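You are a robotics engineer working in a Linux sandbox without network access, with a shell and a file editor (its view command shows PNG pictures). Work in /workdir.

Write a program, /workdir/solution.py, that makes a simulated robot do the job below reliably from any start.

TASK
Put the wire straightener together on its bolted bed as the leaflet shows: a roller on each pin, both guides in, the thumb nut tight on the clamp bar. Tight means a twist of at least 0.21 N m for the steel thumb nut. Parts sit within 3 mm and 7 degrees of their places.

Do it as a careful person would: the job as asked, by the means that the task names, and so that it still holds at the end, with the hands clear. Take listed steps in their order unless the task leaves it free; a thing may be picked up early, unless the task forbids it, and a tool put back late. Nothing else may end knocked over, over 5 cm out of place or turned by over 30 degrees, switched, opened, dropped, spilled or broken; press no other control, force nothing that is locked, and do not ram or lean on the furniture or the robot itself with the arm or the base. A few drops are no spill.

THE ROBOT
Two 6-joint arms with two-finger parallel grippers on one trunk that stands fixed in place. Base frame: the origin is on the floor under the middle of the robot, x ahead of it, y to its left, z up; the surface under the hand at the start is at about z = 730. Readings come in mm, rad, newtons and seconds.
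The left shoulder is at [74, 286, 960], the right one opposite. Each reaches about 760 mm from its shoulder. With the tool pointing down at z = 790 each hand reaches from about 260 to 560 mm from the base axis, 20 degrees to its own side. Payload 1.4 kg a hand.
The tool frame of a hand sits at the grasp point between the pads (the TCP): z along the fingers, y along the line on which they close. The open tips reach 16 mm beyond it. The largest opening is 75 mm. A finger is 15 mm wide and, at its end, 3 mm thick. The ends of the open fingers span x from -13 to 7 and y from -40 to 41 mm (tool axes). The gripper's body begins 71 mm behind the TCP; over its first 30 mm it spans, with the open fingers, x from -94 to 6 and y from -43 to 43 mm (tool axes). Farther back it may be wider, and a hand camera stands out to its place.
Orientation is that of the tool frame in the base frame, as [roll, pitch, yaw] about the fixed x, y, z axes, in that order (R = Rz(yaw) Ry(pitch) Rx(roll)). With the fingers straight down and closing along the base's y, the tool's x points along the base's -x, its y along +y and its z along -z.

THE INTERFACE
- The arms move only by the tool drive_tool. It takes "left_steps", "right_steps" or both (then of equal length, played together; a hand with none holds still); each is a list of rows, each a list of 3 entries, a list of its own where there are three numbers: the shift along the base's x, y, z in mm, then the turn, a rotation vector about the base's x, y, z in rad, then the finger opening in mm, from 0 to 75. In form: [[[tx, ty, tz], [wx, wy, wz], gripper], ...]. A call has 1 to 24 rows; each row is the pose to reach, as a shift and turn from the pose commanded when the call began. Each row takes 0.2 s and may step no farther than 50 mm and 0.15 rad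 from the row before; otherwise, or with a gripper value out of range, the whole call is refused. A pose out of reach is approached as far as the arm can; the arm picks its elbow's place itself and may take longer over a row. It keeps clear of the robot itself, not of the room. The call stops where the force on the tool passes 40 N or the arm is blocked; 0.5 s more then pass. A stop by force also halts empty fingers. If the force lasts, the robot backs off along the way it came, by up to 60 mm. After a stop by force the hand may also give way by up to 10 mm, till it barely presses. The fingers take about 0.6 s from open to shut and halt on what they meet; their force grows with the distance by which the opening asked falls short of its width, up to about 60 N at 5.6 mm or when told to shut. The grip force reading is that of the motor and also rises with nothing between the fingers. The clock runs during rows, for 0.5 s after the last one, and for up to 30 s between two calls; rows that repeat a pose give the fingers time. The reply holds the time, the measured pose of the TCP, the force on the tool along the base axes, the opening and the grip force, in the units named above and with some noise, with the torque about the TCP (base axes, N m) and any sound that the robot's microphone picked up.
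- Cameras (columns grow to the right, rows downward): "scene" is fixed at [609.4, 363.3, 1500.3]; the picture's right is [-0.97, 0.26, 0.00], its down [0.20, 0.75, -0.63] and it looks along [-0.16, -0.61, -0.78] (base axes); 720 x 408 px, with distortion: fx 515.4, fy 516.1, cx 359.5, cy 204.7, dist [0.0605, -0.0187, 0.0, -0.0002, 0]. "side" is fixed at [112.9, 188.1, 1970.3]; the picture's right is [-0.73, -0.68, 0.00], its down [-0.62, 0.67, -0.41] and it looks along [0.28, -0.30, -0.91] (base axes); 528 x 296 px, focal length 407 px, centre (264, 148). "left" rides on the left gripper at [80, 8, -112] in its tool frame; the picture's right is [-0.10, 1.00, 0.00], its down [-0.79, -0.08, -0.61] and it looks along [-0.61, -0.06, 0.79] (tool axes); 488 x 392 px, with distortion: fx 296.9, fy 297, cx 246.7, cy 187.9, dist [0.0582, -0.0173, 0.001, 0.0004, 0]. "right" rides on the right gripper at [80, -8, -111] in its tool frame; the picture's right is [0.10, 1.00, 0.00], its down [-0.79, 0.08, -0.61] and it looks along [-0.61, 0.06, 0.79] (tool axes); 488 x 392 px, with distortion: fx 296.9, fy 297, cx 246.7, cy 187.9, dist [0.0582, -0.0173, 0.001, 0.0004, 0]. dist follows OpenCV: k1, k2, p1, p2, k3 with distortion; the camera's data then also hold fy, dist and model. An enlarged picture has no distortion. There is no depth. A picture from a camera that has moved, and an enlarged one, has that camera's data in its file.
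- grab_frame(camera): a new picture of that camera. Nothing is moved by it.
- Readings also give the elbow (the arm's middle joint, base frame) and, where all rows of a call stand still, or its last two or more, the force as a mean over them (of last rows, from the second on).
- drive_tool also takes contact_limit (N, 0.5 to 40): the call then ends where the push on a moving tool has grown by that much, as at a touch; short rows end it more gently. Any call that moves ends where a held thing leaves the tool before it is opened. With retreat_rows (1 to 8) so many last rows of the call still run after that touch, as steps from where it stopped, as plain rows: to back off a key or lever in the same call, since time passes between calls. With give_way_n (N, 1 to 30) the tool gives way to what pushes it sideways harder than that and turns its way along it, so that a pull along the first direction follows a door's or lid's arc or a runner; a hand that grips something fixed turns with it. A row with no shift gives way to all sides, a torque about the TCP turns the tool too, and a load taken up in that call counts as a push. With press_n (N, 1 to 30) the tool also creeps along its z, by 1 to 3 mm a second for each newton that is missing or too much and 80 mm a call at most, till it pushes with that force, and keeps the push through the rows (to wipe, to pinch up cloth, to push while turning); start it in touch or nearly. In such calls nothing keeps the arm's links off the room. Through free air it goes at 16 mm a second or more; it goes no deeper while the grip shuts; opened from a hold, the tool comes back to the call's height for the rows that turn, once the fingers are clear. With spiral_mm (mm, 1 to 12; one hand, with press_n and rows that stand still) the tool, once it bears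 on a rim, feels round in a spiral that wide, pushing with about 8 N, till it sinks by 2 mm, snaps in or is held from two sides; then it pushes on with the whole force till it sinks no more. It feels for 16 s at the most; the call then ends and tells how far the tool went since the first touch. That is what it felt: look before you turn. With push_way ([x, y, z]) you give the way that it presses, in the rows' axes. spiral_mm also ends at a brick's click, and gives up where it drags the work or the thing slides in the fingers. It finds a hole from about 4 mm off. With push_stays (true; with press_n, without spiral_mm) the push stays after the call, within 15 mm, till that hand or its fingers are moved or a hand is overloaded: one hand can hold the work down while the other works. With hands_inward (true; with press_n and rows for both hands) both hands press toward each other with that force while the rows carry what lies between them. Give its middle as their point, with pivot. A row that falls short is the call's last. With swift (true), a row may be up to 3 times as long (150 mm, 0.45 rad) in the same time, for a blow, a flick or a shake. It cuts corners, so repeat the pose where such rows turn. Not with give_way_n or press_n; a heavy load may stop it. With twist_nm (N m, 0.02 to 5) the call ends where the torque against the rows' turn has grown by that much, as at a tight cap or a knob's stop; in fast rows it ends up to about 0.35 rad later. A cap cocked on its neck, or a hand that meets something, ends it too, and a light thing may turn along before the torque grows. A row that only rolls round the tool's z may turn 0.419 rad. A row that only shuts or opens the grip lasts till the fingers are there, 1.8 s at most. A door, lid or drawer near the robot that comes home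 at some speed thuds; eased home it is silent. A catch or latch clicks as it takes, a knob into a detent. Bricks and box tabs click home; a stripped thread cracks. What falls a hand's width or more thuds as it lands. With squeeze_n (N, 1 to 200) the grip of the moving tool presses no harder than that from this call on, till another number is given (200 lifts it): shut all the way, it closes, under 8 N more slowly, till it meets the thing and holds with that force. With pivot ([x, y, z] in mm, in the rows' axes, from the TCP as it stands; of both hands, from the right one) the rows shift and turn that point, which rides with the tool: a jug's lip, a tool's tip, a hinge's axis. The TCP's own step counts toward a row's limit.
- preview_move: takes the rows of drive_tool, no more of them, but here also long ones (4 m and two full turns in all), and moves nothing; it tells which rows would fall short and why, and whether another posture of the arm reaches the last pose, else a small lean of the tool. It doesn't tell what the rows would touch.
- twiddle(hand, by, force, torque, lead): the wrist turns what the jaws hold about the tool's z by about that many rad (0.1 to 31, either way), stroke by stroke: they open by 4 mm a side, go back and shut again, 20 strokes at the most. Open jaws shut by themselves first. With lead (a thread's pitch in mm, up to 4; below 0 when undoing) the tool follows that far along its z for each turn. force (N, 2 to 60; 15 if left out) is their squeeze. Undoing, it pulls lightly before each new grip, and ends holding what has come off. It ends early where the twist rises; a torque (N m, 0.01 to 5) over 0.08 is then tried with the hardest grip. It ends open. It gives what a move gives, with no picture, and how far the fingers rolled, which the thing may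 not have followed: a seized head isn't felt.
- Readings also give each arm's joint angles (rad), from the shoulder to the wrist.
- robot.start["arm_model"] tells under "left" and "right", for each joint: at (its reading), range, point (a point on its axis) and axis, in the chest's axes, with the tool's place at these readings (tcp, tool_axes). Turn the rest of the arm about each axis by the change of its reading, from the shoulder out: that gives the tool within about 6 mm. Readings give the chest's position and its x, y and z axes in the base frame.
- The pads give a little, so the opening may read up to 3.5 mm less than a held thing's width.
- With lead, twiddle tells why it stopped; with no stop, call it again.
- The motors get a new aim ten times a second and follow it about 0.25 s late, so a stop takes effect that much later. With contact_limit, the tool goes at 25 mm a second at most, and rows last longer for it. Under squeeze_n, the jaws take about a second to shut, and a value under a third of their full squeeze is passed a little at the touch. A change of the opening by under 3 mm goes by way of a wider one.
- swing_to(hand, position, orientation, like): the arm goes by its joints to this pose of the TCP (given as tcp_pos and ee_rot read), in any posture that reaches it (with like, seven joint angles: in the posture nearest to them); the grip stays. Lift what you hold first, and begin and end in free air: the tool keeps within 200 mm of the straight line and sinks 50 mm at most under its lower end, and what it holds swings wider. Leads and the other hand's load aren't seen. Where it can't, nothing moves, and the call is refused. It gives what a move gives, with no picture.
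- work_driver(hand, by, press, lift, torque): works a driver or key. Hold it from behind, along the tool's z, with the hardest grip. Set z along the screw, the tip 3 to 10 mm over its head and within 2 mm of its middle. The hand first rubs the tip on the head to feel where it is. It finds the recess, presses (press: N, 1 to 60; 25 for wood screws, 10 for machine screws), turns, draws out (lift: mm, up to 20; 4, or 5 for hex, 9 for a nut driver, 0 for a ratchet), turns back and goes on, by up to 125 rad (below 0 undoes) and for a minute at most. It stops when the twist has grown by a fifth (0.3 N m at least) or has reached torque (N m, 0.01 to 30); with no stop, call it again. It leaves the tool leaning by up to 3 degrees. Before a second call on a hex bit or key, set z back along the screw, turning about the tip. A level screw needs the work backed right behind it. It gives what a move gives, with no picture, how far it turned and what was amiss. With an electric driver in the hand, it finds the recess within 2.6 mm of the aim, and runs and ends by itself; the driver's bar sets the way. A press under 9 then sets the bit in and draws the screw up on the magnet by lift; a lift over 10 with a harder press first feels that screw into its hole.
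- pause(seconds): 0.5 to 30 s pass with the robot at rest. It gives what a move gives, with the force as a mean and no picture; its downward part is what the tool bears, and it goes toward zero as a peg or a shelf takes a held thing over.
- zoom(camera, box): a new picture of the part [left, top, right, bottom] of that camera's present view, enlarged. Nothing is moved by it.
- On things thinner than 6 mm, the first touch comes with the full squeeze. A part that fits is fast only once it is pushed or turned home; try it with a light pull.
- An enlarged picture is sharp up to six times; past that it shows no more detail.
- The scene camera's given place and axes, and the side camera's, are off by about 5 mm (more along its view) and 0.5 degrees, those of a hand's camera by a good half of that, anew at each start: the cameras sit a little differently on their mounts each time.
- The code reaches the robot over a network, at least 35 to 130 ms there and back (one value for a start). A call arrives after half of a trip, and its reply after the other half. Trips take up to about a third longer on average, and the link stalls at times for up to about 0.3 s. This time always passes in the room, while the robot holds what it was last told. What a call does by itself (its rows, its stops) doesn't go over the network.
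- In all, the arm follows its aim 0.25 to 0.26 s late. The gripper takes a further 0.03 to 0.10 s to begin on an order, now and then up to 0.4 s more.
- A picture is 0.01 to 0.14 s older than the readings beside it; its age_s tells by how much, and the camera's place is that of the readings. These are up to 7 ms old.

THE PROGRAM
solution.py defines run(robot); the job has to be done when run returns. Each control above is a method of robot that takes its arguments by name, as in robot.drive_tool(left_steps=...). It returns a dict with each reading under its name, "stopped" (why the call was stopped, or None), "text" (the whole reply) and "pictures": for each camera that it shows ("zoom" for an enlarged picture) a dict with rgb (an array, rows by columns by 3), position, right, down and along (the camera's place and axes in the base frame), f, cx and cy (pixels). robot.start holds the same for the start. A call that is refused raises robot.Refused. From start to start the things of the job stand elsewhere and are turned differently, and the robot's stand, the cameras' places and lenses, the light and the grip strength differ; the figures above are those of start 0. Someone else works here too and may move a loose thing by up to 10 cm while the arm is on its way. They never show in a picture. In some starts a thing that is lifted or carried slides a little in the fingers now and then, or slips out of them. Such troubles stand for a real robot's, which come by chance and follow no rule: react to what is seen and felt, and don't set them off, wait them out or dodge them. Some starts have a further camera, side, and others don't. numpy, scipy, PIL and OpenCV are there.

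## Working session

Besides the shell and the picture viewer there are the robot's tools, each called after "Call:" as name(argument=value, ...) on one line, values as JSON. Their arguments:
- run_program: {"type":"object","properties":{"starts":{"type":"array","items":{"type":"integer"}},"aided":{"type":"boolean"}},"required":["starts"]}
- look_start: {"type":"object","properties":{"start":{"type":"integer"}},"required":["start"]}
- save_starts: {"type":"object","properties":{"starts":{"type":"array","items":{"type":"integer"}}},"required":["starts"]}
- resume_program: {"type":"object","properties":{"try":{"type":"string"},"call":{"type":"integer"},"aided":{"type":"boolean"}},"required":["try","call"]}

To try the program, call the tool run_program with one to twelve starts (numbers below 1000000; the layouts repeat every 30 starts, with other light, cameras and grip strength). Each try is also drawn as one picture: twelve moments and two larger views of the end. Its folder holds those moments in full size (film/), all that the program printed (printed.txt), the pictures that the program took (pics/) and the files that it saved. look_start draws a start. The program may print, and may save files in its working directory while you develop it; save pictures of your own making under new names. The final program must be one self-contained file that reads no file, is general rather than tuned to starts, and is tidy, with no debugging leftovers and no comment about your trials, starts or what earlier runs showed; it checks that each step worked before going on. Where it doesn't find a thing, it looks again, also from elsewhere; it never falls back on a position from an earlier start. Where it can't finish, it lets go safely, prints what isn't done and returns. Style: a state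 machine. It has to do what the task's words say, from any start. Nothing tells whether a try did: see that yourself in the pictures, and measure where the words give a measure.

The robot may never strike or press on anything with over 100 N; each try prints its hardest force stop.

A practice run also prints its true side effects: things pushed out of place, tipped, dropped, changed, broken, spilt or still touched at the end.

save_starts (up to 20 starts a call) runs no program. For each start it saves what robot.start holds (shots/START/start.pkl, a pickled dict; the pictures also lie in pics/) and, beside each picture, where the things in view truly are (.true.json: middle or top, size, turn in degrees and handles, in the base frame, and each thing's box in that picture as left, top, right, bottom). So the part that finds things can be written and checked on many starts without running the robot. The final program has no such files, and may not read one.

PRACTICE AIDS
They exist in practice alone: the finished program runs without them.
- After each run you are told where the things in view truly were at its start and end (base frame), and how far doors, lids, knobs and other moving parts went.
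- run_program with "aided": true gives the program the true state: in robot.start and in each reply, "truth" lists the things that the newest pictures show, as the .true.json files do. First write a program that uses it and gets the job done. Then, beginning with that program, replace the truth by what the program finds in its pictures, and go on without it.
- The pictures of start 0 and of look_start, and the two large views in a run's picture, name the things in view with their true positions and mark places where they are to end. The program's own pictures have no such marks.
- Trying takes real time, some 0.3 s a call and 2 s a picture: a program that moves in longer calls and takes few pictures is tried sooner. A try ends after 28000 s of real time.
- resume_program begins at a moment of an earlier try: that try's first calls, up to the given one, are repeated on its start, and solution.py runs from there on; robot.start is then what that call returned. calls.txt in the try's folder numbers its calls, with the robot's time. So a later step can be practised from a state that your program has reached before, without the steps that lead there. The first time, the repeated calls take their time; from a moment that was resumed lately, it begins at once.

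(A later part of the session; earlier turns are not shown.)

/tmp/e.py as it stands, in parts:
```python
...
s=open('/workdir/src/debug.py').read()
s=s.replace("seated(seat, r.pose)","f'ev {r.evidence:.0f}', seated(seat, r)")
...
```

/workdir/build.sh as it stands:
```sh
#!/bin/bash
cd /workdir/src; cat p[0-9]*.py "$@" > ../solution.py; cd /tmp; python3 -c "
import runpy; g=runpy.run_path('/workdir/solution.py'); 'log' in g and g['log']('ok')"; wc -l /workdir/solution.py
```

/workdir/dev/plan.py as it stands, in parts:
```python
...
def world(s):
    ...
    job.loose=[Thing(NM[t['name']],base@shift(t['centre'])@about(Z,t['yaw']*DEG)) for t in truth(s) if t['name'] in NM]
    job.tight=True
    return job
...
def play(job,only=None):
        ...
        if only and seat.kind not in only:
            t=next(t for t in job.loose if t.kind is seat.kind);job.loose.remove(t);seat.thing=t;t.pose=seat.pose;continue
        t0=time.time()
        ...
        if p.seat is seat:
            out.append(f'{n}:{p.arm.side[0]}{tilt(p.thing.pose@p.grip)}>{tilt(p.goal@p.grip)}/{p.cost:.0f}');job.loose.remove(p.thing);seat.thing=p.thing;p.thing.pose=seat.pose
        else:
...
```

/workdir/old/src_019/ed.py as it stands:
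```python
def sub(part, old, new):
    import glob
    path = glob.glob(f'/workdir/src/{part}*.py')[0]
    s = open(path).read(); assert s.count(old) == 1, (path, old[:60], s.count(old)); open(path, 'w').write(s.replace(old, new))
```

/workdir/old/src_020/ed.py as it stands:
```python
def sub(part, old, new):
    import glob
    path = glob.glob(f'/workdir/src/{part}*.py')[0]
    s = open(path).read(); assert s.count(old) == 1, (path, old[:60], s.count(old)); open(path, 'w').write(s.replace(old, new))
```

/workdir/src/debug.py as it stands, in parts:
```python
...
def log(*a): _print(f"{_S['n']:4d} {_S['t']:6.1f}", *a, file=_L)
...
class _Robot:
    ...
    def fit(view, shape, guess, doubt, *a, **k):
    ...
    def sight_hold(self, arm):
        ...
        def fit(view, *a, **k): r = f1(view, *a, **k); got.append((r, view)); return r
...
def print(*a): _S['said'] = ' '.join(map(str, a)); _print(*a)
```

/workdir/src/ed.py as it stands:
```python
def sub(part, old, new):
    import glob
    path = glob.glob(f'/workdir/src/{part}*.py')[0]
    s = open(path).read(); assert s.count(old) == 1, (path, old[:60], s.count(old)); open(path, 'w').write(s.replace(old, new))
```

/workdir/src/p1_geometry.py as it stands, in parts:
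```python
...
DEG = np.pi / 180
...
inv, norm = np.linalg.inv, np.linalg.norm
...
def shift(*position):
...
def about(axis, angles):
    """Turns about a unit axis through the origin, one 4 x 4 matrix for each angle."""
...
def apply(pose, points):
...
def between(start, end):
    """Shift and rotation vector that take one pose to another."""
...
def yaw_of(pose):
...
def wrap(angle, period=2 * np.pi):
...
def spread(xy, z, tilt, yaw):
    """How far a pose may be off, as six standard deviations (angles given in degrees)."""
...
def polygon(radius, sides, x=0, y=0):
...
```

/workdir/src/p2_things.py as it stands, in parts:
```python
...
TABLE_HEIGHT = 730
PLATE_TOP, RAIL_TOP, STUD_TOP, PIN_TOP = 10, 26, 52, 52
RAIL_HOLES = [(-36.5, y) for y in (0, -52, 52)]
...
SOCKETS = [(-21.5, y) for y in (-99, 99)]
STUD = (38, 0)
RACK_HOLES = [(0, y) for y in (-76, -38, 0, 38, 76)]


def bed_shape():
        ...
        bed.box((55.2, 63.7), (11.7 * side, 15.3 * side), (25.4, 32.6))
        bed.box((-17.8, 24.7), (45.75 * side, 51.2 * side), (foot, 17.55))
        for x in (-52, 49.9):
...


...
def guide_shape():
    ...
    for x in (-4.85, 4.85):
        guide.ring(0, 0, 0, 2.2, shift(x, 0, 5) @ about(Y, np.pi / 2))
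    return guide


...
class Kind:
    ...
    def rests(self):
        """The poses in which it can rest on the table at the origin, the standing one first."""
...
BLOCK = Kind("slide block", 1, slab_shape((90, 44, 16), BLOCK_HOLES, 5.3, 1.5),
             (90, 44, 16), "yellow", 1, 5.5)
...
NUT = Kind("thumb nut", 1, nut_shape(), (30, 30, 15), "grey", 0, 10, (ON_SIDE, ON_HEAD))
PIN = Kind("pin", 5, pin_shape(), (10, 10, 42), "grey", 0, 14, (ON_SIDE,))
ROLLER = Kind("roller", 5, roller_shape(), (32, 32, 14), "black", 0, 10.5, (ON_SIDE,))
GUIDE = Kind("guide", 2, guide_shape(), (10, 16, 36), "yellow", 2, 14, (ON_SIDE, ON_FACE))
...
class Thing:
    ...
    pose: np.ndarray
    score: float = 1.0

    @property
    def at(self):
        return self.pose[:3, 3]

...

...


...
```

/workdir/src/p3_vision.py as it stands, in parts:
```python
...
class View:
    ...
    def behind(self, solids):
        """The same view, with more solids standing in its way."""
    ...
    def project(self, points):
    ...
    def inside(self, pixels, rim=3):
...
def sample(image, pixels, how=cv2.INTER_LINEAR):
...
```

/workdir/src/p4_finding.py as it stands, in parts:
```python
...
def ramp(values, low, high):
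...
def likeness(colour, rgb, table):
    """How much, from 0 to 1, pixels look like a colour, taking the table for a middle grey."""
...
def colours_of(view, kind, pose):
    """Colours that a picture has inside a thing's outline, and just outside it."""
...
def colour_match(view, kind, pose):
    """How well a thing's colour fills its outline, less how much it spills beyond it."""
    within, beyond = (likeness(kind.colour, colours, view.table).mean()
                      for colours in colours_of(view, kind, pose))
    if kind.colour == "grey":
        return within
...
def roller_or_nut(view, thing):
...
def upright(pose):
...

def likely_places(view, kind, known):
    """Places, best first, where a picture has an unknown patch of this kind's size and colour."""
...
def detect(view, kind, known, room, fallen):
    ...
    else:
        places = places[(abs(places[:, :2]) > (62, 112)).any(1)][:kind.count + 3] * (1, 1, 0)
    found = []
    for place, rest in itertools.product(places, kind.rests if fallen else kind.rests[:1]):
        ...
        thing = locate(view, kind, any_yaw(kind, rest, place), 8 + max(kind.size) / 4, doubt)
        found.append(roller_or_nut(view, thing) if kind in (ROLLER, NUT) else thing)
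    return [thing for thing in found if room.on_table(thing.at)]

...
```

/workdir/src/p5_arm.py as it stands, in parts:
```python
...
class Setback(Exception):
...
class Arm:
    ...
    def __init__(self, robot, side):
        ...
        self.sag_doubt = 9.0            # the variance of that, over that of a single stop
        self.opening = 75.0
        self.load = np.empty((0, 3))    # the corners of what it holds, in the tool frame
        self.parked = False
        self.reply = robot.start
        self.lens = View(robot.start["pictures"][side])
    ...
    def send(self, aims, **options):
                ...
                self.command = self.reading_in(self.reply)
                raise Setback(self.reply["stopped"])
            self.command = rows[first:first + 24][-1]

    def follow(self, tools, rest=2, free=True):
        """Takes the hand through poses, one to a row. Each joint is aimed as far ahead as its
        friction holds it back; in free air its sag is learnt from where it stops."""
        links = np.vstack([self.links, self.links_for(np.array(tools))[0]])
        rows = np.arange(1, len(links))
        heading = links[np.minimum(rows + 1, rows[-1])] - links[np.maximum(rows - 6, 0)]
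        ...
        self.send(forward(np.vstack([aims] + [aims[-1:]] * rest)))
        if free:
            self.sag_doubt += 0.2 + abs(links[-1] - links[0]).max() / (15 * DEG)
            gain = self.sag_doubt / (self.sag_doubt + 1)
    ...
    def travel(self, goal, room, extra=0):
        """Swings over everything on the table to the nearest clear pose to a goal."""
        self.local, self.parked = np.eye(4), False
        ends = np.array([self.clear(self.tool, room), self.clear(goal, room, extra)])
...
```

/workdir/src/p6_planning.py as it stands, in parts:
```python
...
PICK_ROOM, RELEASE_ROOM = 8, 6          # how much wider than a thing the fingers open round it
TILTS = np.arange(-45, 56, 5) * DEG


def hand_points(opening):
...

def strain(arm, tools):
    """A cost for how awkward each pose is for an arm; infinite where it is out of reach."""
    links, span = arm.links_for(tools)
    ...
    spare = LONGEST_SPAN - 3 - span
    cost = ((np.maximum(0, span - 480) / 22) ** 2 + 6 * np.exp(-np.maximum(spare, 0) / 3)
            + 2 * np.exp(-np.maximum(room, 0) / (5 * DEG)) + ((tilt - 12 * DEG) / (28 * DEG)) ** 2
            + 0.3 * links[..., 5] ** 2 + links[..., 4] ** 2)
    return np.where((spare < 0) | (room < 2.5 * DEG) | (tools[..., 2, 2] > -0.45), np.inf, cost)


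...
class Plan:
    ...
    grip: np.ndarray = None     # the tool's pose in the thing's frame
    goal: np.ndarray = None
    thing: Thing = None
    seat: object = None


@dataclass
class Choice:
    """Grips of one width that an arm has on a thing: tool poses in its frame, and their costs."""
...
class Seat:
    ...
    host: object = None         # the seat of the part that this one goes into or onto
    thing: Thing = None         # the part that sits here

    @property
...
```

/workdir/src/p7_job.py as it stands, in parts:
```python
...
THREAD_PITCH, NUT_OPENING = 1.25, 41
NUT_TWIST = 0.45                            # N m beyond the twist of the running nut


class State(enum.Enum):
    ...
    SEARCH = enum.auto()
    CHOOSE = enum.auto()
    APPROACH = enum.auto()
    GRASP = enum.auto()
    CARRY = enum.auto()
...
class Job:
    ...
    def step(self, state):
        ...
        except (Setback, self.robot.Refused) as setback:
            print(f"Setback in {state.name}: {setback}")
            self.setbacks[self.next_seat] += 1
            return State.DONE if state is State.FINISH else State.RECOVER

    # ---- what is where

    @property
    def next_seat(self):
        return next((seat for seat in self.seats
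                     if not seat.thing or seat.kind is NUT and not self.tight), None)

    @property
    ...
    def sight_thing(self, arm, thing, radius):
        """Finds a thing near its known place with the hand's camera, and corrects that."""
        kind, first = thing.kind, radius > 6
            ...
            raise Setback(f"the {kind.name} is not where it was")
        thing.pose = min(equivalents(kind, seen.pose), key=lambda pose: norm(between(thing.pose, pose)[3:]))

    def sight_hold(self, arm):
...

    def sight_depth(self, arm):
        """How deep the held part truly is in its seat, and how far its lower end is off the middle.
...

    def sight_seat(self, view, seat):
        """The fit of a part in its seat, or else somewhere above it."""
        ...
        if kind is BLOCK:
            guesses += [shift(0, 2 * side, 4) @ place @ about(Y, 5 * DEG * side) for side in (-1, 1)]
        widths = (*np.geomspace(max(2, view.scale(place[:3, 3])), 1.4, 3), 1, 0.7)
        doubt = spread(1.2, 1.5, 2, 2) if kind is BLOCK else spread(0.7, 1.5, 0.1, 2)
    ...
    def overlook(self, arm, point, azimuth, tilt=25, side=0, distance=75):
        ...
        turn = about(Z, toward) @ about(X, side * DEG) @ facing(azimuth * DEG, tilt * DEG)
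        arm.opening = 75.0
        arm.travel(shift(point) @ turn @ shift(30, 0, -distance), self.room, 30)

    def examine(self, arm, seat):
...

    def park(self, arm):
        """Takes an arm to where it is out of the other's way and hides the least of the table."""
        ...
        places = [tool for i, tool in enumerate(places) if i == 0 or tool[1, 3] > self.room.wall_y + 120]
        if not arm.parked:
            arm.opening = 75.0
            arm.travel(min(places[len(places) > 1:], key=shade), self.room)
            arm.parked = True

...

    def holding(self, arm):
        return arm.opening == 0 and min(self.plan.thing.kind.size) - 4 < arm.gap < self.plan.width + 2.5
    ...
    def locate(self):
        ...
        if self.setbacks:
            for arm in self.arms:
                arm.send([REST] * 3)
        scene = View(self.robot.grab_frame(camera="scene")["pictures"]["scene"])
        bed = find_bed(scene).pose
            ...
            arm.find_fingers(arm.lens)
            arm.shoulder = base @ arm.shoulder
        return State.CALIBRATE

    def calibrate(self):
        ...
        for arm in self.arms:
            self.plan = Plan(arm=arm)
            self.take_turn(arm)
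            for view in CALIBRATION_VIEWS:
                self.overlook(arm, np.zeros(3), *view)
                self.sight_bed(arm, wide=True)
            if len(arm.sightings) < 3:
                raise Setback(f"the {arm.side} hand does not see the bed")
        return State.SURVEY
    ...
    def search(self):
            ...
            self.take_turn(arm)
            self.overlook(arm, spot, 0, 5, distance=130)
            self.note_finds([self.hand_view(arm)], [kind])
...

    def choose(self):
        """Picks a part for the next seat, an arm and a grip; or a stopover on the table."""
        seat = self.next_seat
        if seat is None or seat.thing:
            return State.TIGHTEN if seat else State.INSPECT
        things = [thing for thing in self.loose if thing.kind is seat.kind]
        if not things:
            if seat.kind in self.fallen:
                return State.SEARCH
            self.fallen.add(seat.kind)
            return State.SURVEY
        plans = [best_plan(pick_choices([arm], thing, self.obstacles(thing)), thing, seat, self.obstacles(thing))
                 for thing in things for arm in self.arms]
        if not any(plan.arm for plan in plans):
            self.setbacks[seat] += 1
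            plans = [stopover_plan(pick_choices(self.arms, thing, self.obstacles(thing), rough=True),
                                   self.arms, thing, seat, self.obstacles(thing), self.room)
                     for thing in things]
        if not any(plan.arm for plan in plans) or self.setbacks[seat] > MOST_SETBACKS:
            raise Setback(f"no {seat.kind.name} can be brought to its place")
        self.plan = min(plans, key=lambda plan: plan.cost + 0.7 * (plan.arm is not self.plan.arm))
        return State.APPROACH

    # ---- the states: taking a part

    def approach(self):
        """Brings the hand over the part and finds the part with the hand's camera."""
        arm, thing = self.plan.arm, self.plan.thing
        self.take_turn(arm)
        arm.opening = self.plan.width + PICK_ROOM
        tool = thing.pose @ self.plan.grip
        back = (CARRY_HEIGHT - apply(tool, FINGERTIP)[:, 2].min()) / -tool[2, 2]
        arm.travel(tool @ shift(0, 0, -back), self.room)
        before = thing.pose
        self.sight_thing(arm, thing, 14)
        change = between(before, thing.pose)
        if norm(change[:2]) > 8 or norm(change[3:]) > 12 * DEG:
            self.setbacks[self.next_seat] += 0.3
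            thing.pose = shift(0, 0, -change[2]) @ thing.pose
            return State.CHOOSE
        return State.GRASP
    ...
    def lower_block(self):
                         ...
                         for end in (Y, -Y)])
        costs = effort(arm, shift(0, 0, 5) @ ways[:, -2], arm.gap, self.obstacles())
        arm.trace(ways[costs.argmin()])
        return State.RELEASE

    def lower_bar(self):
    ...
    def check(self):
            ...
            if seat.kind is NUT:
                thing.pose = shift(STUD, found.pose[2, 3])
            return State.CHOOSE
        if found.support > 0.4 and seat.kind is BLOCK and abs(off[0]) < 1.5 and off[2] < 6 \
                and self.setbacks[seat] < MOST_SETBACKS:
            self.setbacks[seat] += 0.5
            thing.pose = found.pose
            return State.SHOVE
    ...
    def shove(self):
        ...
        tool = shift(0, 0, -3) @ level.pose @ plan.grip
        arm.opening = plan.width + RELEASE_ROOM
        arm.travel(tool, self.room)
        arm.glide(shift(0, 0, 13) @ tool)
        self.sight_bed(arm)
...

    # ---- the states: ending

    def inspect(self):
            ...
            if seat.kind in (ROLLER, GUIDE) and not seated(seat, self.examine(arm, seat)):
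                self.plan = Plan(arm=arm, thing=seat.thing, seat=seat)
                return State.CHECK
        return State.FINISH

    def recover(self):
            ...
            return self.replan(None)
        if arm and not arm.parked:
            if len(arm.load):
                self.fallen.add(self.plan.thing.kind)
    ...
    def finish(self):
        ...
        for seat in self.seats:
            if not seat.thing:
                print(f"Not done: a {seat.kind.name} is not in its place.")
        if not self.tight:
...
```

```bash
cd /workdir; cat > /tmp/e2.py <<'EOF'
import sys; sys.path.insert(0,'/workdir/src')
from ed import sub
# ---- arm
sub('p5','''        self.opening = 75.0
        self.load = np.empty((0, 3))    # the corners of what it holds, in the tool frame
        self.parked = False
''','''        self.command_known = True
        self.opening = 75.0
        self.load = np.empty((0, 3))    # the corners of what it holds, in the tool frame
        self.rests = []                 # the poses in which it can wait, the outermost last
        self.parked = None              # the one in which it waits
        self.neighbour = None           # the line that the other arm takes up as it makes way
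        self.shunned = []               # poses in which the present step has gone wrong
''')
sub('p5','''                raise Setback(self.reply["stopped"])
            self.command = rows[first:first + 24][-1]
''','''                raise Setback(self.reply["stopped"])
            if "out of reach" in self.reply["text"]:
                self.command, self.command_known = forward(self.joints + self.sag), False
                if np.any([twist for twist in twists if norm(twist) > 1e-6]):
                    raise Setback(f"the {self.side} arm falls short")
                return
            self.command = rows[first:first + 24][-1]
''')
sub('p5','''        if free:
            self.sag_doubt += 0.2''','''        if free and not self.command_known:
            self.command, self.command_known = forward(aims[-1] + self.links - links[-1]), True
        elif free:
            self.sag_doubt += 0.2''')
sub('p5','self.local, self.parked = np.eye(4), False','self.local, self.parked = np.eye(4), None')
# ---- planning
sub('p6','''    cost = ((np.maximum(0, span - 480) / 22) ** 2 + 6 * np.exp(-np.maximum(spare, 0) / 3)
            + 2 * np.exp(-np.maximum(room, 0) / (5 * DEG)) + ((tilt - 12 * DEG) / (28 * DEG)) ** 2
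            + 0.3 * links[..., 5] ** 2 + links[..., 4] ** 2)
    return np.where((spare < 0) | (room < 2.5 * DEG) | (tools[..., 2, 2] > -0.45), np.inf, cost)
''','''    apart = elbow_room(arm, tools) - ARMS_APART
    cost = ((np.maximum(0, span - 480) / 22) ** 2 + 6 * np.exp(-np.maximum(spare, 0) / 3)
            + 2 * np.exp(-np.maximum(room, 0) / (5 * DEG)) + ((tilt - 12 * DEG) / (28 * DEG)) ** 2
            + 0.3 * links[..., 5] ** 2 + links[..., 4] ** 2 + 4 * np.exp(-np.maximum(apart, 0) / 15))
    for tool in arm.shunned:
        cost += 3 * np.exp(-(((tools - tool)[..., :3, :] / (0.3, 0.3, 0.3, 60)) ** 2).sum((-2, -1)))
    unable = (spare < 0) | (room < 2.5 * DEG) | (apart < 0) | (tools[..., 2, 2] > -0.45)
    return np.where(unable, np.inf, cost)
''')
sub('p6','''def strain(arm, tools):
''','''def elbow_room(arm, tools):
    """How far, seen from above, an arm keeps from the other at each pose."""
    wrist, shoulder = (tools @ (-FLANGE[0], 0, -FLANGE[1], 1))[..., :2], arm.shoulder[:2, 3]
    start, way = arm.neighbour[0, :2], np.diff(arm.neighbour[:, :2], axis=0)[0]
    points = np.array([shoulder + share * (wrist - shoulder) for share in (0.7, 0.85, 1)]) - start
    return norm(points - np.clip(points @ way / (way @ way), 0, 1)[..., None] * way, axis=-1).min(0)


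def strain(arm, tools):
''')
sub('p6','''TILTS = np.arange(-45, 56, 5) * DEG
''','''TILTS = np.arange(-45, 56, 5) * DEG
ARMS_APART = 200
''')
sub('p6','''    thing: Thing = None         # the part that sits here
''','''    thing: Thing = None         # the part that was put here
    checked: bool = False       # whether it has been seen to sit right
''')
# ---- job
sub('p7','''            print(f"Setback in {state.name}: {setback}")
            self.setbacks[self.next_seat] += 1
''','''            print(f"Setback in {state.name}: {setback}")
            self.note_setback()
''')
sub('p7','''    # ---- what is where

    @property
    def next_seat(self):
        return next((seat for seat in self.seats
                     if not seat.thing or seat.kind is NUT and not self.tight), None)
''','''    def note_setback(self, weight=1):
        """Counts a setback against the present step, and steers later plans off the failed one."""
        self.setbacks[self.next_seat] += weight
        if self.plan.grip is not None:
            self.plan.arm.shunned += [pose @ self.plan.grip for pose in (self.plan.start, self.plan.goal)]

    # ---- what is where

    @property
    def next_seat(self):
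        return next((seat for seat in self.seats
                     if not seat.checked or seat.kind is NUT and not self.tight), None)
''')
sub('p6','''    goal: np.ndarray = None
    thing: Thing = None
    seat: object = None
''','''    goal: np.ndarray = None
    thing: Thing = None
    seat: object = None

    def __post_init__(self):
        self.start = self.thing and self.thing.pose
''')
sub('p7','''        arm.opening = 75.0
        arm.travel(shift(point) @ turn @ shift(30, 0, -distance), self.room, 30)
''','''        self.bring(arm, shift(point) @ turn @ shift(30, 0, -distance), 75.0, 30)
''')
old=open('/workdir/src/p7_job.py').read()
a=old.index('    def park(self, arm):'); b=old.index('    def holding(self, arm):')
sub('p7',old[a:b],'''    def lay_out_rests(self):
        """Works out where each arm can wait, and the room that this takes from the other."""
        for arm, other, outward in zip(self.arms, self.arms[::-1], (1, -1)):
            turns = [arm.shoulder @ about(Z, outward * azimuth * DEG) for azimuth in range(-10, 61, 10)]
            turns = turns[:1] + [turn for turn in turns[1:] if (turn @ REST)[1, 3] > self.room.wall_y + 90]
            arm.rests = [turn @ REST for turn in turns[len(turns) > 1:]]
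            other.neighbour = apply(turns[-1], [(-90, 0, 0), (260, 0, 0)])

    def shade(self, arm, tool):
        """How much of the table an arm hides from the scene camera at a pose."""
        joints = [frame[:3, 3] for frame in joint_frames(arm.links_for(tool)[0])]
        points = apply(arm.shoulder, np.linspace(joints[:-1], joints[1:], 6).reshape(-1, 3))
        points = np.vstack([points, apply(tool, BODY_SKIN[::8])])
        eye = self.scene.eye
        shadow = eye + (points - eye) * eye[2] / (eye[2] - points[:, 2:])
        beyond = (abs(shadow[:, :2] - (-50, -75)) - (250, 350)).max(1)
        return ramp(beyond, 90, -30).sum()

    def park(self, arm, rest):
        if arm.parked is not rest:
            arm.opening = 75.0
            arm.travel(rest, self.room)
            arm.parked = rest

    def bring(self, arm, goal, opening, extra=0):
        """Clears the other arm away, and takes this one over a goal."""
        other = self.arms[arm is self.arms[0]]
        self.park(other, other.rests[-1])
        arm.opening = opening
        arm.travel(goal, self.room, extra)

''')
sub('p7','''            arm.shoulder = base @ arm.shoulder
        return State.CALIBRATE''','''            arm.shoulder = base @ arm.shoulder
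        self.lay_out_rests()
        return State.CALIBRATE''')
sub('p7','''            self.plan = Plan(arm=arm)
            self.take_turn(arm)
''','''            self.plan = Plan(arm=arm)
''')
sub('p7','''        for arm in self.arms:
            self.park(arm)
        self.loose = []''','''        for arm in sorted(self.arms, key=lambda arm: arm.parked is not None):
            self.park(arm, min(arm.rests, key=lambda rest: self.shade(arm, rest)))
        self.loose = []''')
sub('p7','''            self.take_turn(arm)
            self.overlook(arm, spot, 0, 5, distance=130)''','''            self.overlook(arm, spot, 0, 5, distance=130)''')
old=open('/workdir/src/p7_job.py').read()
a=old.index('    def choose(self):'); b=old.index('    # ---- the states: taking a part')
sub('p7',old[a:b],'''    def choose(self):
        """Picks the next step: for a part, an arm and a grip, and if need be a stopover."""
        seat = self.next_seat
        if seat is None:
            return State.INSPECT
        if seat.thing:
            self.plan = Plan(arm=self.plan.arm, thing=seat.thing, seat=seat)
            return State.TIGHTEN if seat.checked else State.CHECK
        things = [thing for thing in self.loose if thing.kind is seat.kind]
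        if not things:
            if seat.kind in self.fallen:
                return State.SEARCH
            self.fallen.add(seat.kind)
            return State.SURVEY
        if any(thing.top_unknown for thing in things):
            return State.FIND_TOP
        in_the_way = [thing for thing in things if on_bed(thing.at)]
        plans = self.plans_for(in_the_way, seat) or self.plans_for(things, seat)
        if not plans or self.setbacks[seat] > MOST_SETBACKS:
            raise Setback(f"no {seat.kind.name} can be brought to its place")
        self.plan = min(plans, key=lambda plan: plan.cost + 0.7 * (plan.arm is not self.plan.arm))
        self.setbacks[seat] += self.plan.seat is not seat
        return State.APPROACH

    def plans_for(self, things, seat):
        """The ways to bring one of these things to a seat: straight, or else by a stopover."""
        pairs = [(thing, self.obstacles(thing)) for thing in things]
        plans = [best_plan(pick_choices([arm], thing, solids), thing, seat, solids)
                 for thing, solids in pairs for arm in self.arms]
        if not any(plan.arm for plan in plans):
            plans = [stopover_plan(pick_choices(self.arms, thing, solids, rough=True),
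                                   self.arms, thing, seat, solids, self.room) for thing, solids in pairs]
        return [plan for plan in plans if plan.arm]

    def find_top(self):
        """Tells the ends of a fallen guide apart by its hole, which lies nearer the top."""
        guide = next(thing for thing in self.loose if thing.top_unknown)
        arm = min(self.arms, key=lambda arm: norm(arm.shoulder[:3, 3] - guide.at))
        self.plan = Plan(arm=arm, thing=guide)
        toward = np.arctan2(*(guide.at - arm.shoulder[:3, 3])[1::-1])
        flat = abs(guide.pose[2, 0]) > 0.7
        azimuth = 0 if flat else np.clip(wrap(yaw_of(guide.pose) - toward, np.pi) / DEG, -70, 70)
        for tilt in (5, 15) if flat else (25, 15):
            self.overlook(arm, guide.at, azimuth, tilt, distance=55)
            lead = hole_lead(self.sight_thing(arm, guide, 14), guide.pose)
            if abs(lead) > 0.04:
                guide.pose = guide.pose @ about(X, np.pi * (lead < 0))
                guide.top_unknown = False
                return State.CHOOSE
        raise Setback("the guide's hole does not show")

''')
sub('p7','''    CHOOSE = enum.auto()
''','''    CHOOSE = enum.auto()
    FIND_TOP = enum.auto()
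''')
sub('p7','''        self.take_turn(arm)
        arm.opening = self.plan.width + PICK_ROOM
        tool = thing.pose @ self.plan.grip
        back = (CARRY_HEIGHT - apply(tool, FINGERTIP)[:, 2].min()) / -tool[2, 2]
        arm.travel(tool @ shift(0, 0, -back), self.room)
''','''        tool = thing.pose @ self.plan.grip
        back = (CARRY_HEIGHT - apply(tool, FINGERTIP)[:, 2].min()) / -tool[2, 2]
        self.bring(arm, tool @ shift(0, 0, -back), self.plan.width + PICK_ROOM)
''')
sub('p7','''        thing.pose = min(equivalents(kind, seen.pose), key=lambda pose: norm(between(thing.pose, pose)[3:]))
''','''        alike = equivalents(kind, seen.pose)
        if kind is GUIDE and lying:
            alike = np.vstack([alike, alike @ about(X, np.pi)])
        thing.pose = min(alike, key=lambda pose: norm(between(thing.pose, pose)[3:]))
        return view
''')
sub('p7','''        """Finds a thing near its known place with the hand's camera, and corrects that."""''',
'''        """Finds a thing near its known place with the hand's camera, and corrects that. Gives the view."""''')
sub('p7','''                thing.pose = shift(STUD, found.pose[2, 3])
            return State.CHOOSE
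''','''                thing.pose = shift(STUD, found.pose[2, 3])
            seat.checked = True
            for each in self.arms:
                each.shunned = []
            return State.CHOOSE
''')
sub('p7','''abs(off[0]) < 1.5 and off[2] < 6 \\''','''abs(off[0]) < 2 and off[2] < 8 \\''')
sub('p7','''        self.setbacks[seat] += 1
        thing.pose = found.pose
        self.loose.append(thing)''','''        self.note_setback()
        thing.pose = found.pose
        self.loose.append(thing)''')
sub('p7','''        arm.opening = plan.width + RELEASE_ROOM
        arm.travel(tool, self.room)
''','''        self.bring(arm, tool, plan.width + RELEASE_ROOM)
''')
sub('p7','''            guesses += [shift(0, 2 * side, 4) @ place @ about(Y, 5 * DEG * side) for side in (-1, 1)]
''','''            guesses += [shift(0, out * side, 4.3) @ place @ about(Y, 5.4 * DEG * side)
                        for side in (-1, 1) for out in (2, 5, 8, 11, 14)]
''')
sub('p7','''                self.plan = Plan(arm=arm, thing=seat.thing, seat=seat)
                return State.CHECK
''','''                seat.checked = False
                return State.CHOOSE
''')
sub('p7','''        if arm and not arm.parked:
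''','''        if arm and arm.parked is None:
''')
sub('p7','''            if not seat.thing:
                print(f"Not done''','''            if not seat.checked:
                print(f"Not done''')
sub('p7','''            if not arm.parked:
                self.let_go(arm, arm.opening or arm.gap + RELEASE_ROOM, 10)
                self.park(arm)
''','''            if arm.parked is None:
                self.let_go(arm, arm.opening or arm.gap + RELEASE_ROOM, 10)
                self.park(arm, arm.rests[-1])
''')
old=open('/workdir/src/p7_job.py').read()
a=old.index('        self.take_turn(arm)\n        arm.opening = NUT_OPENING'); b=old.index('    # ---- the states: ending')
sub('p7',old[a:b],'''        self.bring(arm, nut.pose @ about(Z, high) @ grip, NUT_OPENING)
        arm.glide(shift(0, 0, 16) @ nut.pose @ about(Z, high) @ grip)
        self.sight_bed(arm)
        arm.settle(nut.pose @ about(Z, high) @ grip, nut.at, 2)
        drop, twists, rise = THREAD_PITCH * (high - low) / (2 * np.pi), [0.08], 0
        for stroke in range(int(14 / max(drop, 0.1))):
            if stroke % 3 == 0:
                self.sight_nut(arm, nut, 1 if stroke == 0 else 0.5)
            left = nut.at[2] - seat.pose[2, 3] - drop
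            arm.set_fingers(0, squeeze_n=50)
            if not self.holding(arm):
                raise Setback("the fingers missed the thumb nut")
            steps = int((high - low) / (28 * DEG)) + 1 if left < 0.8 or rise > 0.15 else 1
            turns = np.linspace(high, low, steps + 1)
            for start, end in zip(turns, turns[1:]):
                twist = self.swing(arm, nut.pose, grip, start, end, shut=True)
                last, rise = rise, twist - min(np.median(twists), 0.15)
                twists.append(twist)
                nut.pose = shift(0, 0, THREAD_PITCH * (end - start) / (2 * np.pi)) @ nut.pose
                if left < 2.5 and (rise > NUT_TWIST or min(last, rise) > NUT_HELD_TWIST):
                    self.tight, nut.pose = True, seat.pose
                    self.let_go(arm, NUT_OPENING, NUT.bite + 4)
                    return State.CHOOSE
            arm.set_fingers(NUT_OPENING)
            self.swing(arm, nut.pose, grip, low, high, shut=False)
        raise Setback("the thumb nut does not get tight")

    def sight_nut(self, arm, nut, trust):
        """Measures how far down the stud the nut is."""
        self.sight_bed(arm)
        view = self.hand_view(arm, nut.corners + 3 * Z).behind(self.solids(nut))
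        found = fit(view, NUT.shape, nut.pose, spread(1.5, 2, 1, 1), (8, 5, 3, 2, 1.4, 1))
        if found.support > 0.5:
            nut.pose = shift(STUD, nut.at[2] + trust * (found.pose[2, 3] - nut.at[2]))

''')
sub('p7','''NUT_TWIST = 0.45                            # N m beyond the twist of the running nut
''','''NUT_TWIST, NUT_HELD_TWIST = 0.45, 0.26      # N m beyond the running nut's: at one step, at two
''')
# ---- finding
sub('p2','''    score: float = 1.0

    @property
    def at(self):''','''    score: float = 1.0
    top_unknown: bool = False   # a fallen guide's ends look alike from afar

    @property
    def at(self):''')
sub('p4','''        found.append(roller_or_nut(view, thing) if kind in (ROLLER, NUT) else thing)
''','''        thing.top_unknown = kind is GUIDE and not upright(thing.pose)
        found.append(roller_or_nut(view, thing) if kind in (ROLLER, NUT) else thing)
''')
sub('p4','''        places = places[(abs(places[:, :2]) > (62, 112)).any(1)][:kind.count + 3] * (1, 1, 0)
''','''        places = places[~on_bed(places)][:kind.count + 3] * (1, 1, 0)
''')
sub('p4','''def likely_places(view, kind, known):''','''def on_bed(points):
    return (abs(points[..., :2]) < (62, 112)).all(-1)


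def hole_lead(view, pose):
    """How much more a guide's near face shows its hole at this pose than end for end."""
    face = np.sign(apply(inv(pose), view.eye)[0]) * GUIDE.size[0] / 2

    def colour(z):
        spots = np.c_[np.full(8, face), polygon(1, 8, 0, z)]
        return sample(view.soft, view.project(apply(pose, spots))[None])[0].mean(0)

    plain = np.median([colour(z) for z in (-12, 0, 12)], 0)
    return norm(colour(GUIDE_HOLE) - plain) - norm(colour(-GUIDE_HOLE) - plain)


def likely_places(view, kind, known):''')
sub('p2','shift(x, 0, 5) @ about(Y','shift(x, 0, GUIDE_HOLE) @ about(Y')
sub('p2','''STUD = (38, 0)
''','''STUD = (38, 0)
GUIDE_HOLE = 5                          # how far above its middle the wire passes through a guide
''')
sub('p4','''    within, beyond = (likeness(kind.colour, colours, view.table).mean()
                      for colours in colours_of(view, kind, pose))
''','''    inside, outside = colours_of(view, kind, pose)
    glare = 0.7 * ramp(inside.min(1), 235, 250)
    within = np.maximum(likeness(kind.colour, inside, view.table), glare).mean()
    beyond = likeness(kind.colour, outside, view.table).mean()
''')
sub('p7','''        costs = effort(arm, shift(0, 0, 5) @ ways[:, -2], arm.gap, self.obstacles())
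        arm.trace(ways[costs.argmin()])
        return State.RELEASE
''','''        way = ways[effort(arm, shift(0, 0, 5) @ ways[:, -2], arm.gap, self.obstacles()).argmin()]
        arm.trace(way[:3])
        for deeper in (0, 3, 6, 9):
            dipped, drawn = shift(0, 0, -deeper) @ way[2:]
            if deeper:
                arm.trace([shift(0, 0, 3) @ dipped, dipped])
            if apply(self.sight_load(arm), BLOCK.corners)[:, 2].min() < END_GUIDE_TOP - 3.5:
                arm.trace([dipped, drawn])
                return State.RELEASE
        raise Setback("the slide block jams in its channel")
''')
sub('p2','PLATE_TOP, RAIL_TOP, STUD_TOP, PIN_TOP = 10, 26, 52, 52','PLATE_TOP, END_GUIDE_TOP, RAIL_TOP, STUD_TOP, PIN_TOP = 10, 17.55, 26, 52, 52')
sub('p2','(foot, 17.55))','(foot, END_GUIDE_TOP))')
old=open('/workdir/src/p7_job.py').read()
a=old.index('    def sight_depth(self, arm):'); b=old.index('    def sight_seat(self, view, seat):')
sub('p7',old[a:b],'''    def sight_load(self, arm):
        """The held part's true pose. The readings can't tell it, as the hand bends under load."""
        view, found = self.hand_by_bed(arm)
        doubt = 0 if found.support > 0.5 else 2.5
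        return shift(0, 0, doubt) @ view.pose @ inv(arm.mount) @ self.hold

    def sight_depth(self, arm):
        """How deep the held part is in its seat, and how far its lower end is off the middle."""
        seat, pose = self.plan.seat, self.sight_load(arm)
        end = apply(pose, (0, 0, -seat.kind.size[2] / 2 * np.sign(pose[2, 2])))
        return seat.rim - end[2], (end - seat.mouth)[:2]

''')
EOF
python3 /tmp/e2.py; grep -n "take_turn\|\.parked" src/p*.py; ./build.sh debug.py
```

```text
src/p5_arm.py:82:        self.parked = None              # the one in which it waits
src/p5_arm.py:247:        self.local, self.parked = np.eye(4), None
src/p7_job.py:243:        if arm.parked is not rest:
src/p7_job.py:246:            arm.parked = rest
src/p7_job.py:330:        for arm in sorted(self.arms, key=lambda arm: arm.parked is not None):
src/p7_job.py:719:        if arm and arm.parked is None:
src/p7_job.py:734:            if arm.parked is None:
2281 /workdir/solution.py
```

```bash
cd /workdir; cat > /tmp/e3.py <<'EOF'
import sys; sys.path.insert(0,'/workdir/src')
from ed import sub
sub('p5','if np.any([twist for twist in twists if norm(twist) > 1e-6]):','if norm(twists) > 1e-6:')
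sub('p7','''        doubt = 0 if found.support > 0.5 else 2.5
        return shift(0, 0, doubt) @ view.pose''','''        bend = 0 if found.support > 0.5 else 2.5
        return shift(0, 0, bend) @ view.pose''')
sub('debug','''        while state is not State.DONE:
''','''        while state is not State.DONE:
            if _S['t'] > globals().get('CAP', 1700) and state is not State.FINISH: log('CAP'); print('time cap'); state = State.FINISH
''')
EOF
python3 /tmp/e3.py
sed -i 's/    job.tight=True/    job.tight=True;job.lay_out_rests()/; s/seat.thing=t;t.pose=seat.pose;continue/seat.thing=t;t.pose=seat.pose;seat.checked=True;continue/g; s/seat.thing=p.thing;p.thing.pose=seat.pose$/seat.thing=p.thing;p.thing.pose=seat.pose;seat.checked=True/; s/print(s,\*play(job,(BLOCK,BAR,NUT,GUIDE)),end=. .)/print(s,*play(job,None if len(sys.argv)>2 else (BLOCK,BAR,NUT,GUIDE)),end=" ")/' dev/plan.py
(time python3 dev/plan.py 0,1,2,3,4,5,6,7,8,9 all > /tmp/p1.txt) 2>&1 | grep real & (python3 dev/plan.py 10,11,12,13,14,15,16,17,18,19 all > /tmp/p2.txt); wait; cat /tmp/p1.txt /tmp/p2.txt
```

```text
real	1m36.547s
0 blo:r25>25/4 bar:r30>30/2 nut:r30>30/1 pin:r25>25/1 pin:r15>15/0 pin:r15>15/0 pin:r10>10/0 pin:r20>20/0 rol:r25>25/1 rol:r15>15/0 rol:r15>15/0 rol:r10>10/0 rol:r20>20/0 gui:r10>10/1 gui:l30>30/2 sweep r 30 110
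1 blo:l20>20/3 bar:r30>30/2 nut:r20>20/0 pin:r15>15/0 pin:r15>15/0 pin:r10>10/0 pin:r10>10/0 pin:r10>10/0 rol:r15>15/0 rol:r10>10/0 rol:r15>15/0 rol:r20>20/0 rol:r15>15/1 gui:r10>10/0 gui:r20>20/1 sweep r 10 230
2 blo:r25>25/4 bar:r40>40/5 nut:r25>25/1 pin:r20>20/0 pin:r15>15/0 pin:r15>15/0 pin:r10>10/0 pin:r20>20/0 rol:r20>20/0 rol:r15>15/0 rol:r15>15/0 rol:r10>10/0 rol:r20>20/0 gui:r10>10/0 gui:r35>35/3 sweep r 30 110
3 blo:l30>30/5 bar:r30>30/2 nut:r25>25/1 pin:r20>20/0 pin:r15>15/0 pin:r15>15/0 pin:r10>10/0 pin:r20>20/0 rol:r20>20/0 rol:r15>15/0 rol:r15>15/0 rol:r10>10/0 rol:r20>20/1 gui:r10>10/1 gui:r35>35/2 sweep r 30 110
4 blo:l45>45/6 bar:r25>25/2 nut:r25>25/0 pin:r20>20/0 pin:r15>15/0 pin:r10>10/0 pin:r10>10/0 pin:r15>15/0 rol:r20>20/0 rol:r15>15/0 rol:r15>15/0 rol:r10>10/0 rol:r35>35/3 gui:r10>10/1 gui:l15>15/0 sweep r 30 130
5 blo:l50>50/9 bar:r50>50/8 nut:r35>35/2 pin:r30>30/1 pin:r25>25/0 pin:r20>20/0 pin:r15>15/0 pin:r30>30/1 rol:r30>30/1 rol:r25>25/1 rol:r20>20/1 rol:r30>30/1 rol:r30>30/2 gui:r15>15/2 gui:l30>30/3 sweep r 40 90
6 [blo l w44 50>50 69,266->-110,210 /16 0s] blo:r50>50/8 bar:r40>40/4 nut:r35>35/2 pin:r30>30/1 pin:r25>25/1 pin:r25>25/0 pin:r20>20/0 pin:r30>30/1 rol:r30>30/1 rol:r25>25/1 rol:r25>25/1 rol:r35>35/2 rol:r45>45/4 gui:r20>20/0 [gui l w16 55>55 121,42->10,270 /14 0s] gui:l25>25/1 sweep r 40 80
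7 [blo l w44 35>35 85,175->-80,210 /10 0s] blo:r50>50/8 bar:r40>40/3 nut:r35>35/2 pin:r30>30/1 pin:r25>25/1 pin:r25>25/0 pin:r20>20/0 pin:r30>30/1 rol:r30>30/1 rol:r25>25/1 rol:r25>25/1 rol:r20>20/0 rol:r30>30/1 gui:r20>20/1 gui:r45>45/3 sweep r 45 100
8 [blo l w44 10>10 -16,226->-170,210 /4 1s] blo:r20>20/3 bar:r20>20/3 nut:r25>25/0 pin:r20>20/0 pin:r15>15/0 pin:r10>10/0 pin:r10>10/0 pin:r15>15/0 rol:r20>20/0 rol:r15>15/0 rol:r15>15/0 rol:r10>10/0 rol:r15>15/0 gui:r10>10/0 gui:l20>20/0 sweep r 30 130
9 blo:l15>15/4 bar:l50>50/7 nut:l10>10/0 pin:l10>10/0 pin:l10>10/0 pin:l10>10/0 pin:l15>15/0 pin:l15>15/0 rol:l15>15/0 rol:l20>20/0 rol:l20>20/1 rol:r45>45/3 rol:l50>50/6 gui:l10>10/1 gui:l35>35/3 sweep l 0 240
10 [blo l w44 5>5 16,176->-170,150 /4 1s] blo:r10>10/4 bar:r-25>-25/7 nut:r20>20/0 pin:r15>15/0 pin:r10>10/0 pin:r10>10/0 pin:r10>10/0 pin:r15>15/0 rol:r15>15/0 rol:r10>10/0 rol:r10>10/0 rol:r25>25/0 rol:r25>25/1 gui:r10>10/0 gui:r45>45/5 sweep r 15 150
11 blo:l20>20/3 bar:r40>40/5 nut:r20>20/0 pin:r15>15/0 pin:r15>15/0 pin:r10>10/0 pin:r10>10/0 pin:r15>15/0 rol:r15>15/0 rol:r10>10/0 rol:r15>15/0 rol:r10>10/0 rol:r25>25/1 gui:r10>10/0 gui:r25>25/2 sweep r 20 160
12 blo:l35>35/6 [bar r w50 45>45 -151,-385->-140,240 /6 1s] bar:l35>35/3 nut:r30>30/1 pin:r25>25/1 pin:r20>20/0 pin:r15>15/0 pin:r10>10/0 pin:r25>25/0 rol:r25>25/1 rol:r20>20/0 rol:r15>15/0 rol:r10>10/0 rol:r30>30/1 gui:r10>10/1 gui:l20>20/1 sweep r 35 110
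13 blo:r40>40/9 bar:r40>40/3 nut:r35>35/2 pin:r30>30/1 pin:r25>25/0 pin:r20>20/0 pin:r20>20/0 pin:r30>30/1 rol:r30>30/1 rol:r25>25/1 rol:r25>25/1 rol:r20>20/0 rol:r30>30/1 gui:r15>15/1 gui:r45>45/12 sweep r 40 90
14 blo:r45>45/13 bar:r40>40/3 nut:r35>35/2 pin:r30>30/1 pin:r25>25/1 pin:r25>25/0 pin:r20>20/0 pin:r30>30/1 rol:r30>30/1 rol:r25>25/1 rol:r25>25/1 rol:r20>20/0 rol:r30>30/1 gui:r55>55/9 [gui r w16 55>55 -26,-414->-230,30 /12 1s] gui:l20>20/1 sweep r 40 80
15 [blo l w44 20>20 7,226->-170,270 /8 1s] blo:r45>45/6 bar:r35>35/4 nut:r35>35/1 pin:r30>30/1 pin:r25>25/0 pin:r20>20/0 pin:r15>15/0 pin:r25>25/1 rol:r30>30/1 rol:r25>25/0 rol:r20>20/1 rol:r15>15/0 rol:r40>40/3 gui:r25>25/1 gui:l20>20/1 sweep r 40 90
16 [blo l w44 15>15 -40,191->-110,240 /7 1s] blo:r40>40/6 bar:r35>35/3 nut:r30>30/1 pin:r25>25/1 pin:r20>20/0 pin:r20>20/0 pin:r15>15/0 pin:r25>25/0 rol:r25>25/1 rol:r20>20/0 rol:r20>20/0 rol:r15>15/0 rol:r30>30/1 gui:r15>15/0 [gui l w13 55>55 119,104->-200,0 /9 1s] gui:l25>25/1 sweep r 40 105
17 blo:r15>15/4 bar:r25>25/1 nut:r25>25/0 pin:r15>15/0 pin:r15>15/0 pin:r10>10/0 pin:r10>10/0 pin:r15>15/0 rol:r15>15/0 rol:r15>15/0 rol:r25>25/1 rol:r5>5/1 rol:r35>35/2 gui:r10>10/0 gui:r25>25/1 sweep r 25 130
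18 [blo l w44 10>10 -130,112->-170,270 /8 1s] blo:r45>45/7 [bar r w50 40>40 -109,-395->-170,180 /7 1s] bar:r40>40/3 nut:r35>35/2 pin:r30>30/1 pin:r25>25/0 pin:r20>20/0 pin:r20>20/0 pin:r30>30/1 rol:r30>30/1 rol:r25>25/1 rol:r25>25/1 rol:r40>40/2 rol:r50>50/4 gui:r15>15/1 gui:l35>35/2 sweep r 40 90
19 [blo l w44 10>10 -184,161->-140,210 /4 1s] blo:r25>25/3 bar:r20>20/1 nut:r-20>-20/5 pin:r15>15/0 pin:r10>10/0 pin:r10>10/0 pin:r10>10/0 pin:r15>15/0 rol:r15>15/0 rol:r10>10/0 rol:r10>10/0 rol:r20>20/0 rol:r-10>-10/3 gui:r10>10/0 gui:r25>25/1 sweep r 20 150
```

```bash
cd /workdir; cat > src/x_roller.py <<'EOF'
CAP = 900
def prepare(job):
    pins = [s for s in job.seats if s.kind is PIN and not s.host][:2]
    job.seats = pins + [s for s in job.seats if s.host in pins]
    job.tight = True
    i0 = Job.insert
    rng = np.random.default_rng(1)
    def insert(self):
        arm, seat = self.plan.arm, self.plan.seat
        if seat.kind is not ROLLER or getattr(seat, 'tested', False): return i0(self)
        seat.tested = True
        for k in range(10):
            self.sight_hold(arm) if k % 3 == 0 else None
            arm.glide(self.goal_tool(-13), 12)
            view = self.sight_bed(arm); self.sight_host(view, seat)
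            aim = rng.normal(0, 0.7, 2) * (k > 1)
            arm.glide(self.goal_tool(-8, aim), 4); arm.glide(self.goal_tool(-3, aim), 4)
            arm.trace([self.goal_tool(-3, aim), self.goal_tool(7.5, aim)])
            log('  X peck'); depth, landing = self.sight_depth(arm)
            if depth < 2.5 and k % 2 == 0:
                arm.trace([self.goal_tool(7.5, aim), self.goal_tool(12, aim)])
                log('  X deeper'); depth, landing = self.sight_depth(arm)
                if depth < 2.5:
                    to = aim - landing * 1.5 - 2.5 * landing / norm(landing)
                    arm.trace([self.goal_tool(12, aim), self.goal_tool(9, to)], 1.5)
                    log('  X slide'); depth, landing = self.sight_depth(arm)
            elif depth < 2.5:
                to = aim - landing * 1.5 - 1.5 * landing / norm(landing)
                arm.trace([self.goal_tool(7.5, aim), self.goal_tool(7.5, to)], 1.5)
                log('  X slide0'); depth, landing = self.sight_depth(arm)
                if depth < 2.5:
                    arm.trace([self.goal_tool(7.5, to)] + [self.goal_tool(7.5, aim + p) for p in polygon(3, 8)] + [self.goal_tool(7.5, aim)], 1.5)
                    log('  X circle'); depth, landing = self.sight_depth(arm)
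            arm.glide(self.goal_tool(-14, aim), 8)
        return State.INSERT
    Job.insert = insert
    Job.inspect = lambda self: State.FINISH
EOF
./build.sh debug.py x_roller.py
```

```text
2319 /workdir/solution.py
```

Call:
run_program(starts=[0,4], aided=true)

```text
start 0: the program ran to its end; ended at 453 s after 335 calls; force stops 0; side effects: none; picture: runs/021_start0/film.png
truly, at the start (base frame, mm): slide block middle [392.0, -102.0, 738.0], turned -67.0 degrees; axle pin middle [362.0, -192.0, 763.0], turned -91.0 degrees; grooved roller middle [326.0, 96.0, 737.0], turned -173.0 degrees; axle pin middle [400.0, -193.0, 763.0], turned -91.0 degrees; grooved roller middle [299.0, -147.0, 737.0], turned 178.0 degrees; axle pin middle [438.0, -193.0, 763.0], turned -91.0 degrees; grooved roller middle [429.0, -295.0, 737.0], turned 151.0 degrees; axle pin middle [476.0, -194.0, 763.0], turned -91.0 degrees; grooved roller middle [316.0, -381.0, 737.0], turned -77.0 degrees; axle pin middle [514.0, -195.0, 763.0], turned -91.0 degrees; grooved roller middle [450.0, -358.0, 737.0], turned -98.0 degrees; wire guide middle [249.0, -284.0, 748.0], turned 70.0 degrees; wire guide middle [595.0, 54.0, 748.0], turned -50.0 degrees; clamp bar middle [593.0, -180.0, 736.0], turned -46.0 degrees; steel thumb nut middle [603.0, -267.0, 737.0], turned 159.0 degrees; pin rack middle [438.0, -193.0, 743.0], turned -91.0 degrees
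truly, at the end (base frame, mm): slide block middle [392.0, -102.0, 738.0], turned -67.0 degrees; axle pin middle [362.0, -192.0, 763.0], turned -91.0 degrees; grooved roller middle [326.0, 96.0, 737.0], turned -173.0 degrees; axle pin middle [400.0, -193.0, 763.0], turned -91.0 degrees; grooved roller middle [299.0, -147.0, 737.0], turned 178.0 degrees; axle pin middle [438.0, -193.0, 763.0], turned -91.0 degrees; grooved roller middle [483.0, -21.0, 763.0], turned 178.0 degrees; axle pin middle [483.0, -72.0, 761.0], turned -75.0 degrees; grooved roller middle [316.0, -381.0, 737.0], turned -77.0 degrees; axle pin middle [484.0, -20.0, 761.0], turned -78.0 degrees; grooved roller middle [483.0, -72.0, 763.0], turned -60.0 degrees; wire guide middle [249.0, -284.0, 748.0], turned 70.0 degrees; wire guide middle [595.0, 54.0, 748.0], turned -50.0 degrees; clamp bar middle [593.0, -180.0, 736.0], turned -46.0 degrees; steel thumb nut middle [603.0, -267.0, 737.0], turned 159.0 degrees; pin rack middle [438.0, -193.0, 743.0], turned -91.0 degrees

start 4: the program ran to its end; ended at 468 s after 337 calls; force stops 0; side effects: none; picture: runs/021_start4/film.png
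truly, at the start (base frame, mm): slide block middle [407.0, 108.0, 738.0], turned 15.0 degrees; axle pin middle [403.0, -234.0, 763.0], turned -90.0 degrees; grooved roller middle [342.0, -182.0, 737.0], turned 84.0 degrees; axle pin middle [441.0, -234.0, 763.0], turned -90.0 degrees; grooved roller middle [361.0, -322.0, 737.0], turned -6.0 degrees; axle pin middle [479.0, -234.0, 763.0], turned -90.0 degrees; grooved roller middle [320.0, -460.0, 737.0], turned 103.0 degrees; axle pin middle [517.0, -234.0, 763.0], turned -90.0 degrees; grooved roller middle [505.0, -435.0, 737.0], turned 124.0 degrees; axle pin middle [555.0, -235.0, 763.0], turned -90.0 degrees; grooved roller middle [542.0, -324.0, 737.0], turned -121.0 degrees; wire guide middle [531.0, 133.0, 748.0], turned -103.0 degrees; wire guide middle [368.0, -380.0, 748.0], turned 149.0 degrees; clamp bar middle [344.0, -33.0, 736.0], turned -95.0 degrees; steel thumb nut middle [621.0, -323.0, 737.0], turned 172.0 degrees; pin rack middle [479.0, -234.0, 743.0], turned -90.0 degrees
truly, at the end (base frame, mm): slide block middle [407.0, 108.0, 738.0], turned 15.0 degrees; axle pin middle [404.0, -234.0, 763.0], turned -90.0 degrees; grooved roller middle [342.0, -182.0, 737.0], turned 84.0 degrees; axle pin middle [442.0, -234.0, 763.0], turned -90.0 degrees; grooved roller middle [483.0, -122.0, 763.0], turned 22.0 degrees; axle pin middle [480.0, -234.0, 763.0], turned -90.0 degrees; grooved roller middle [320.0, -460.0, 737.0], turned 103.0 degrees; axle pin middle [484.0, -122.0, 761.0], turned -82.0 degrees; grooved roller middle [505.0, -435.0, 737.0], turned 124.0 degrees; axle pin middle [484.0, -70.0, 761.0], turned -70.0 degrees; grooved roller middle [484.0, -70.0, 763.0], turned -91.0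 degrees; wire guide middle [531.0, 133.0, 748.0], turned -103.0 degrees; wire guide middle [368.0, -380.0, 748.0], turned 149.0 degrees; clamp bar middle [344.0, -33.0, 736.0], turned -95.0 degrees; steel thumb nut middle [621.0, -323.0, 737.0], turned 172.0 degrees; brown reel box inner wall middle [268.0, 480.0, 731.0], turned to -0.0 degrees (shut 90.0, open 0.0)
truly, parts that move: brown reel box inner wall turns from 90 (shut) to 0 (open) degrees: -0 at the start, -0 to -0 on the way, -0 at the end
```

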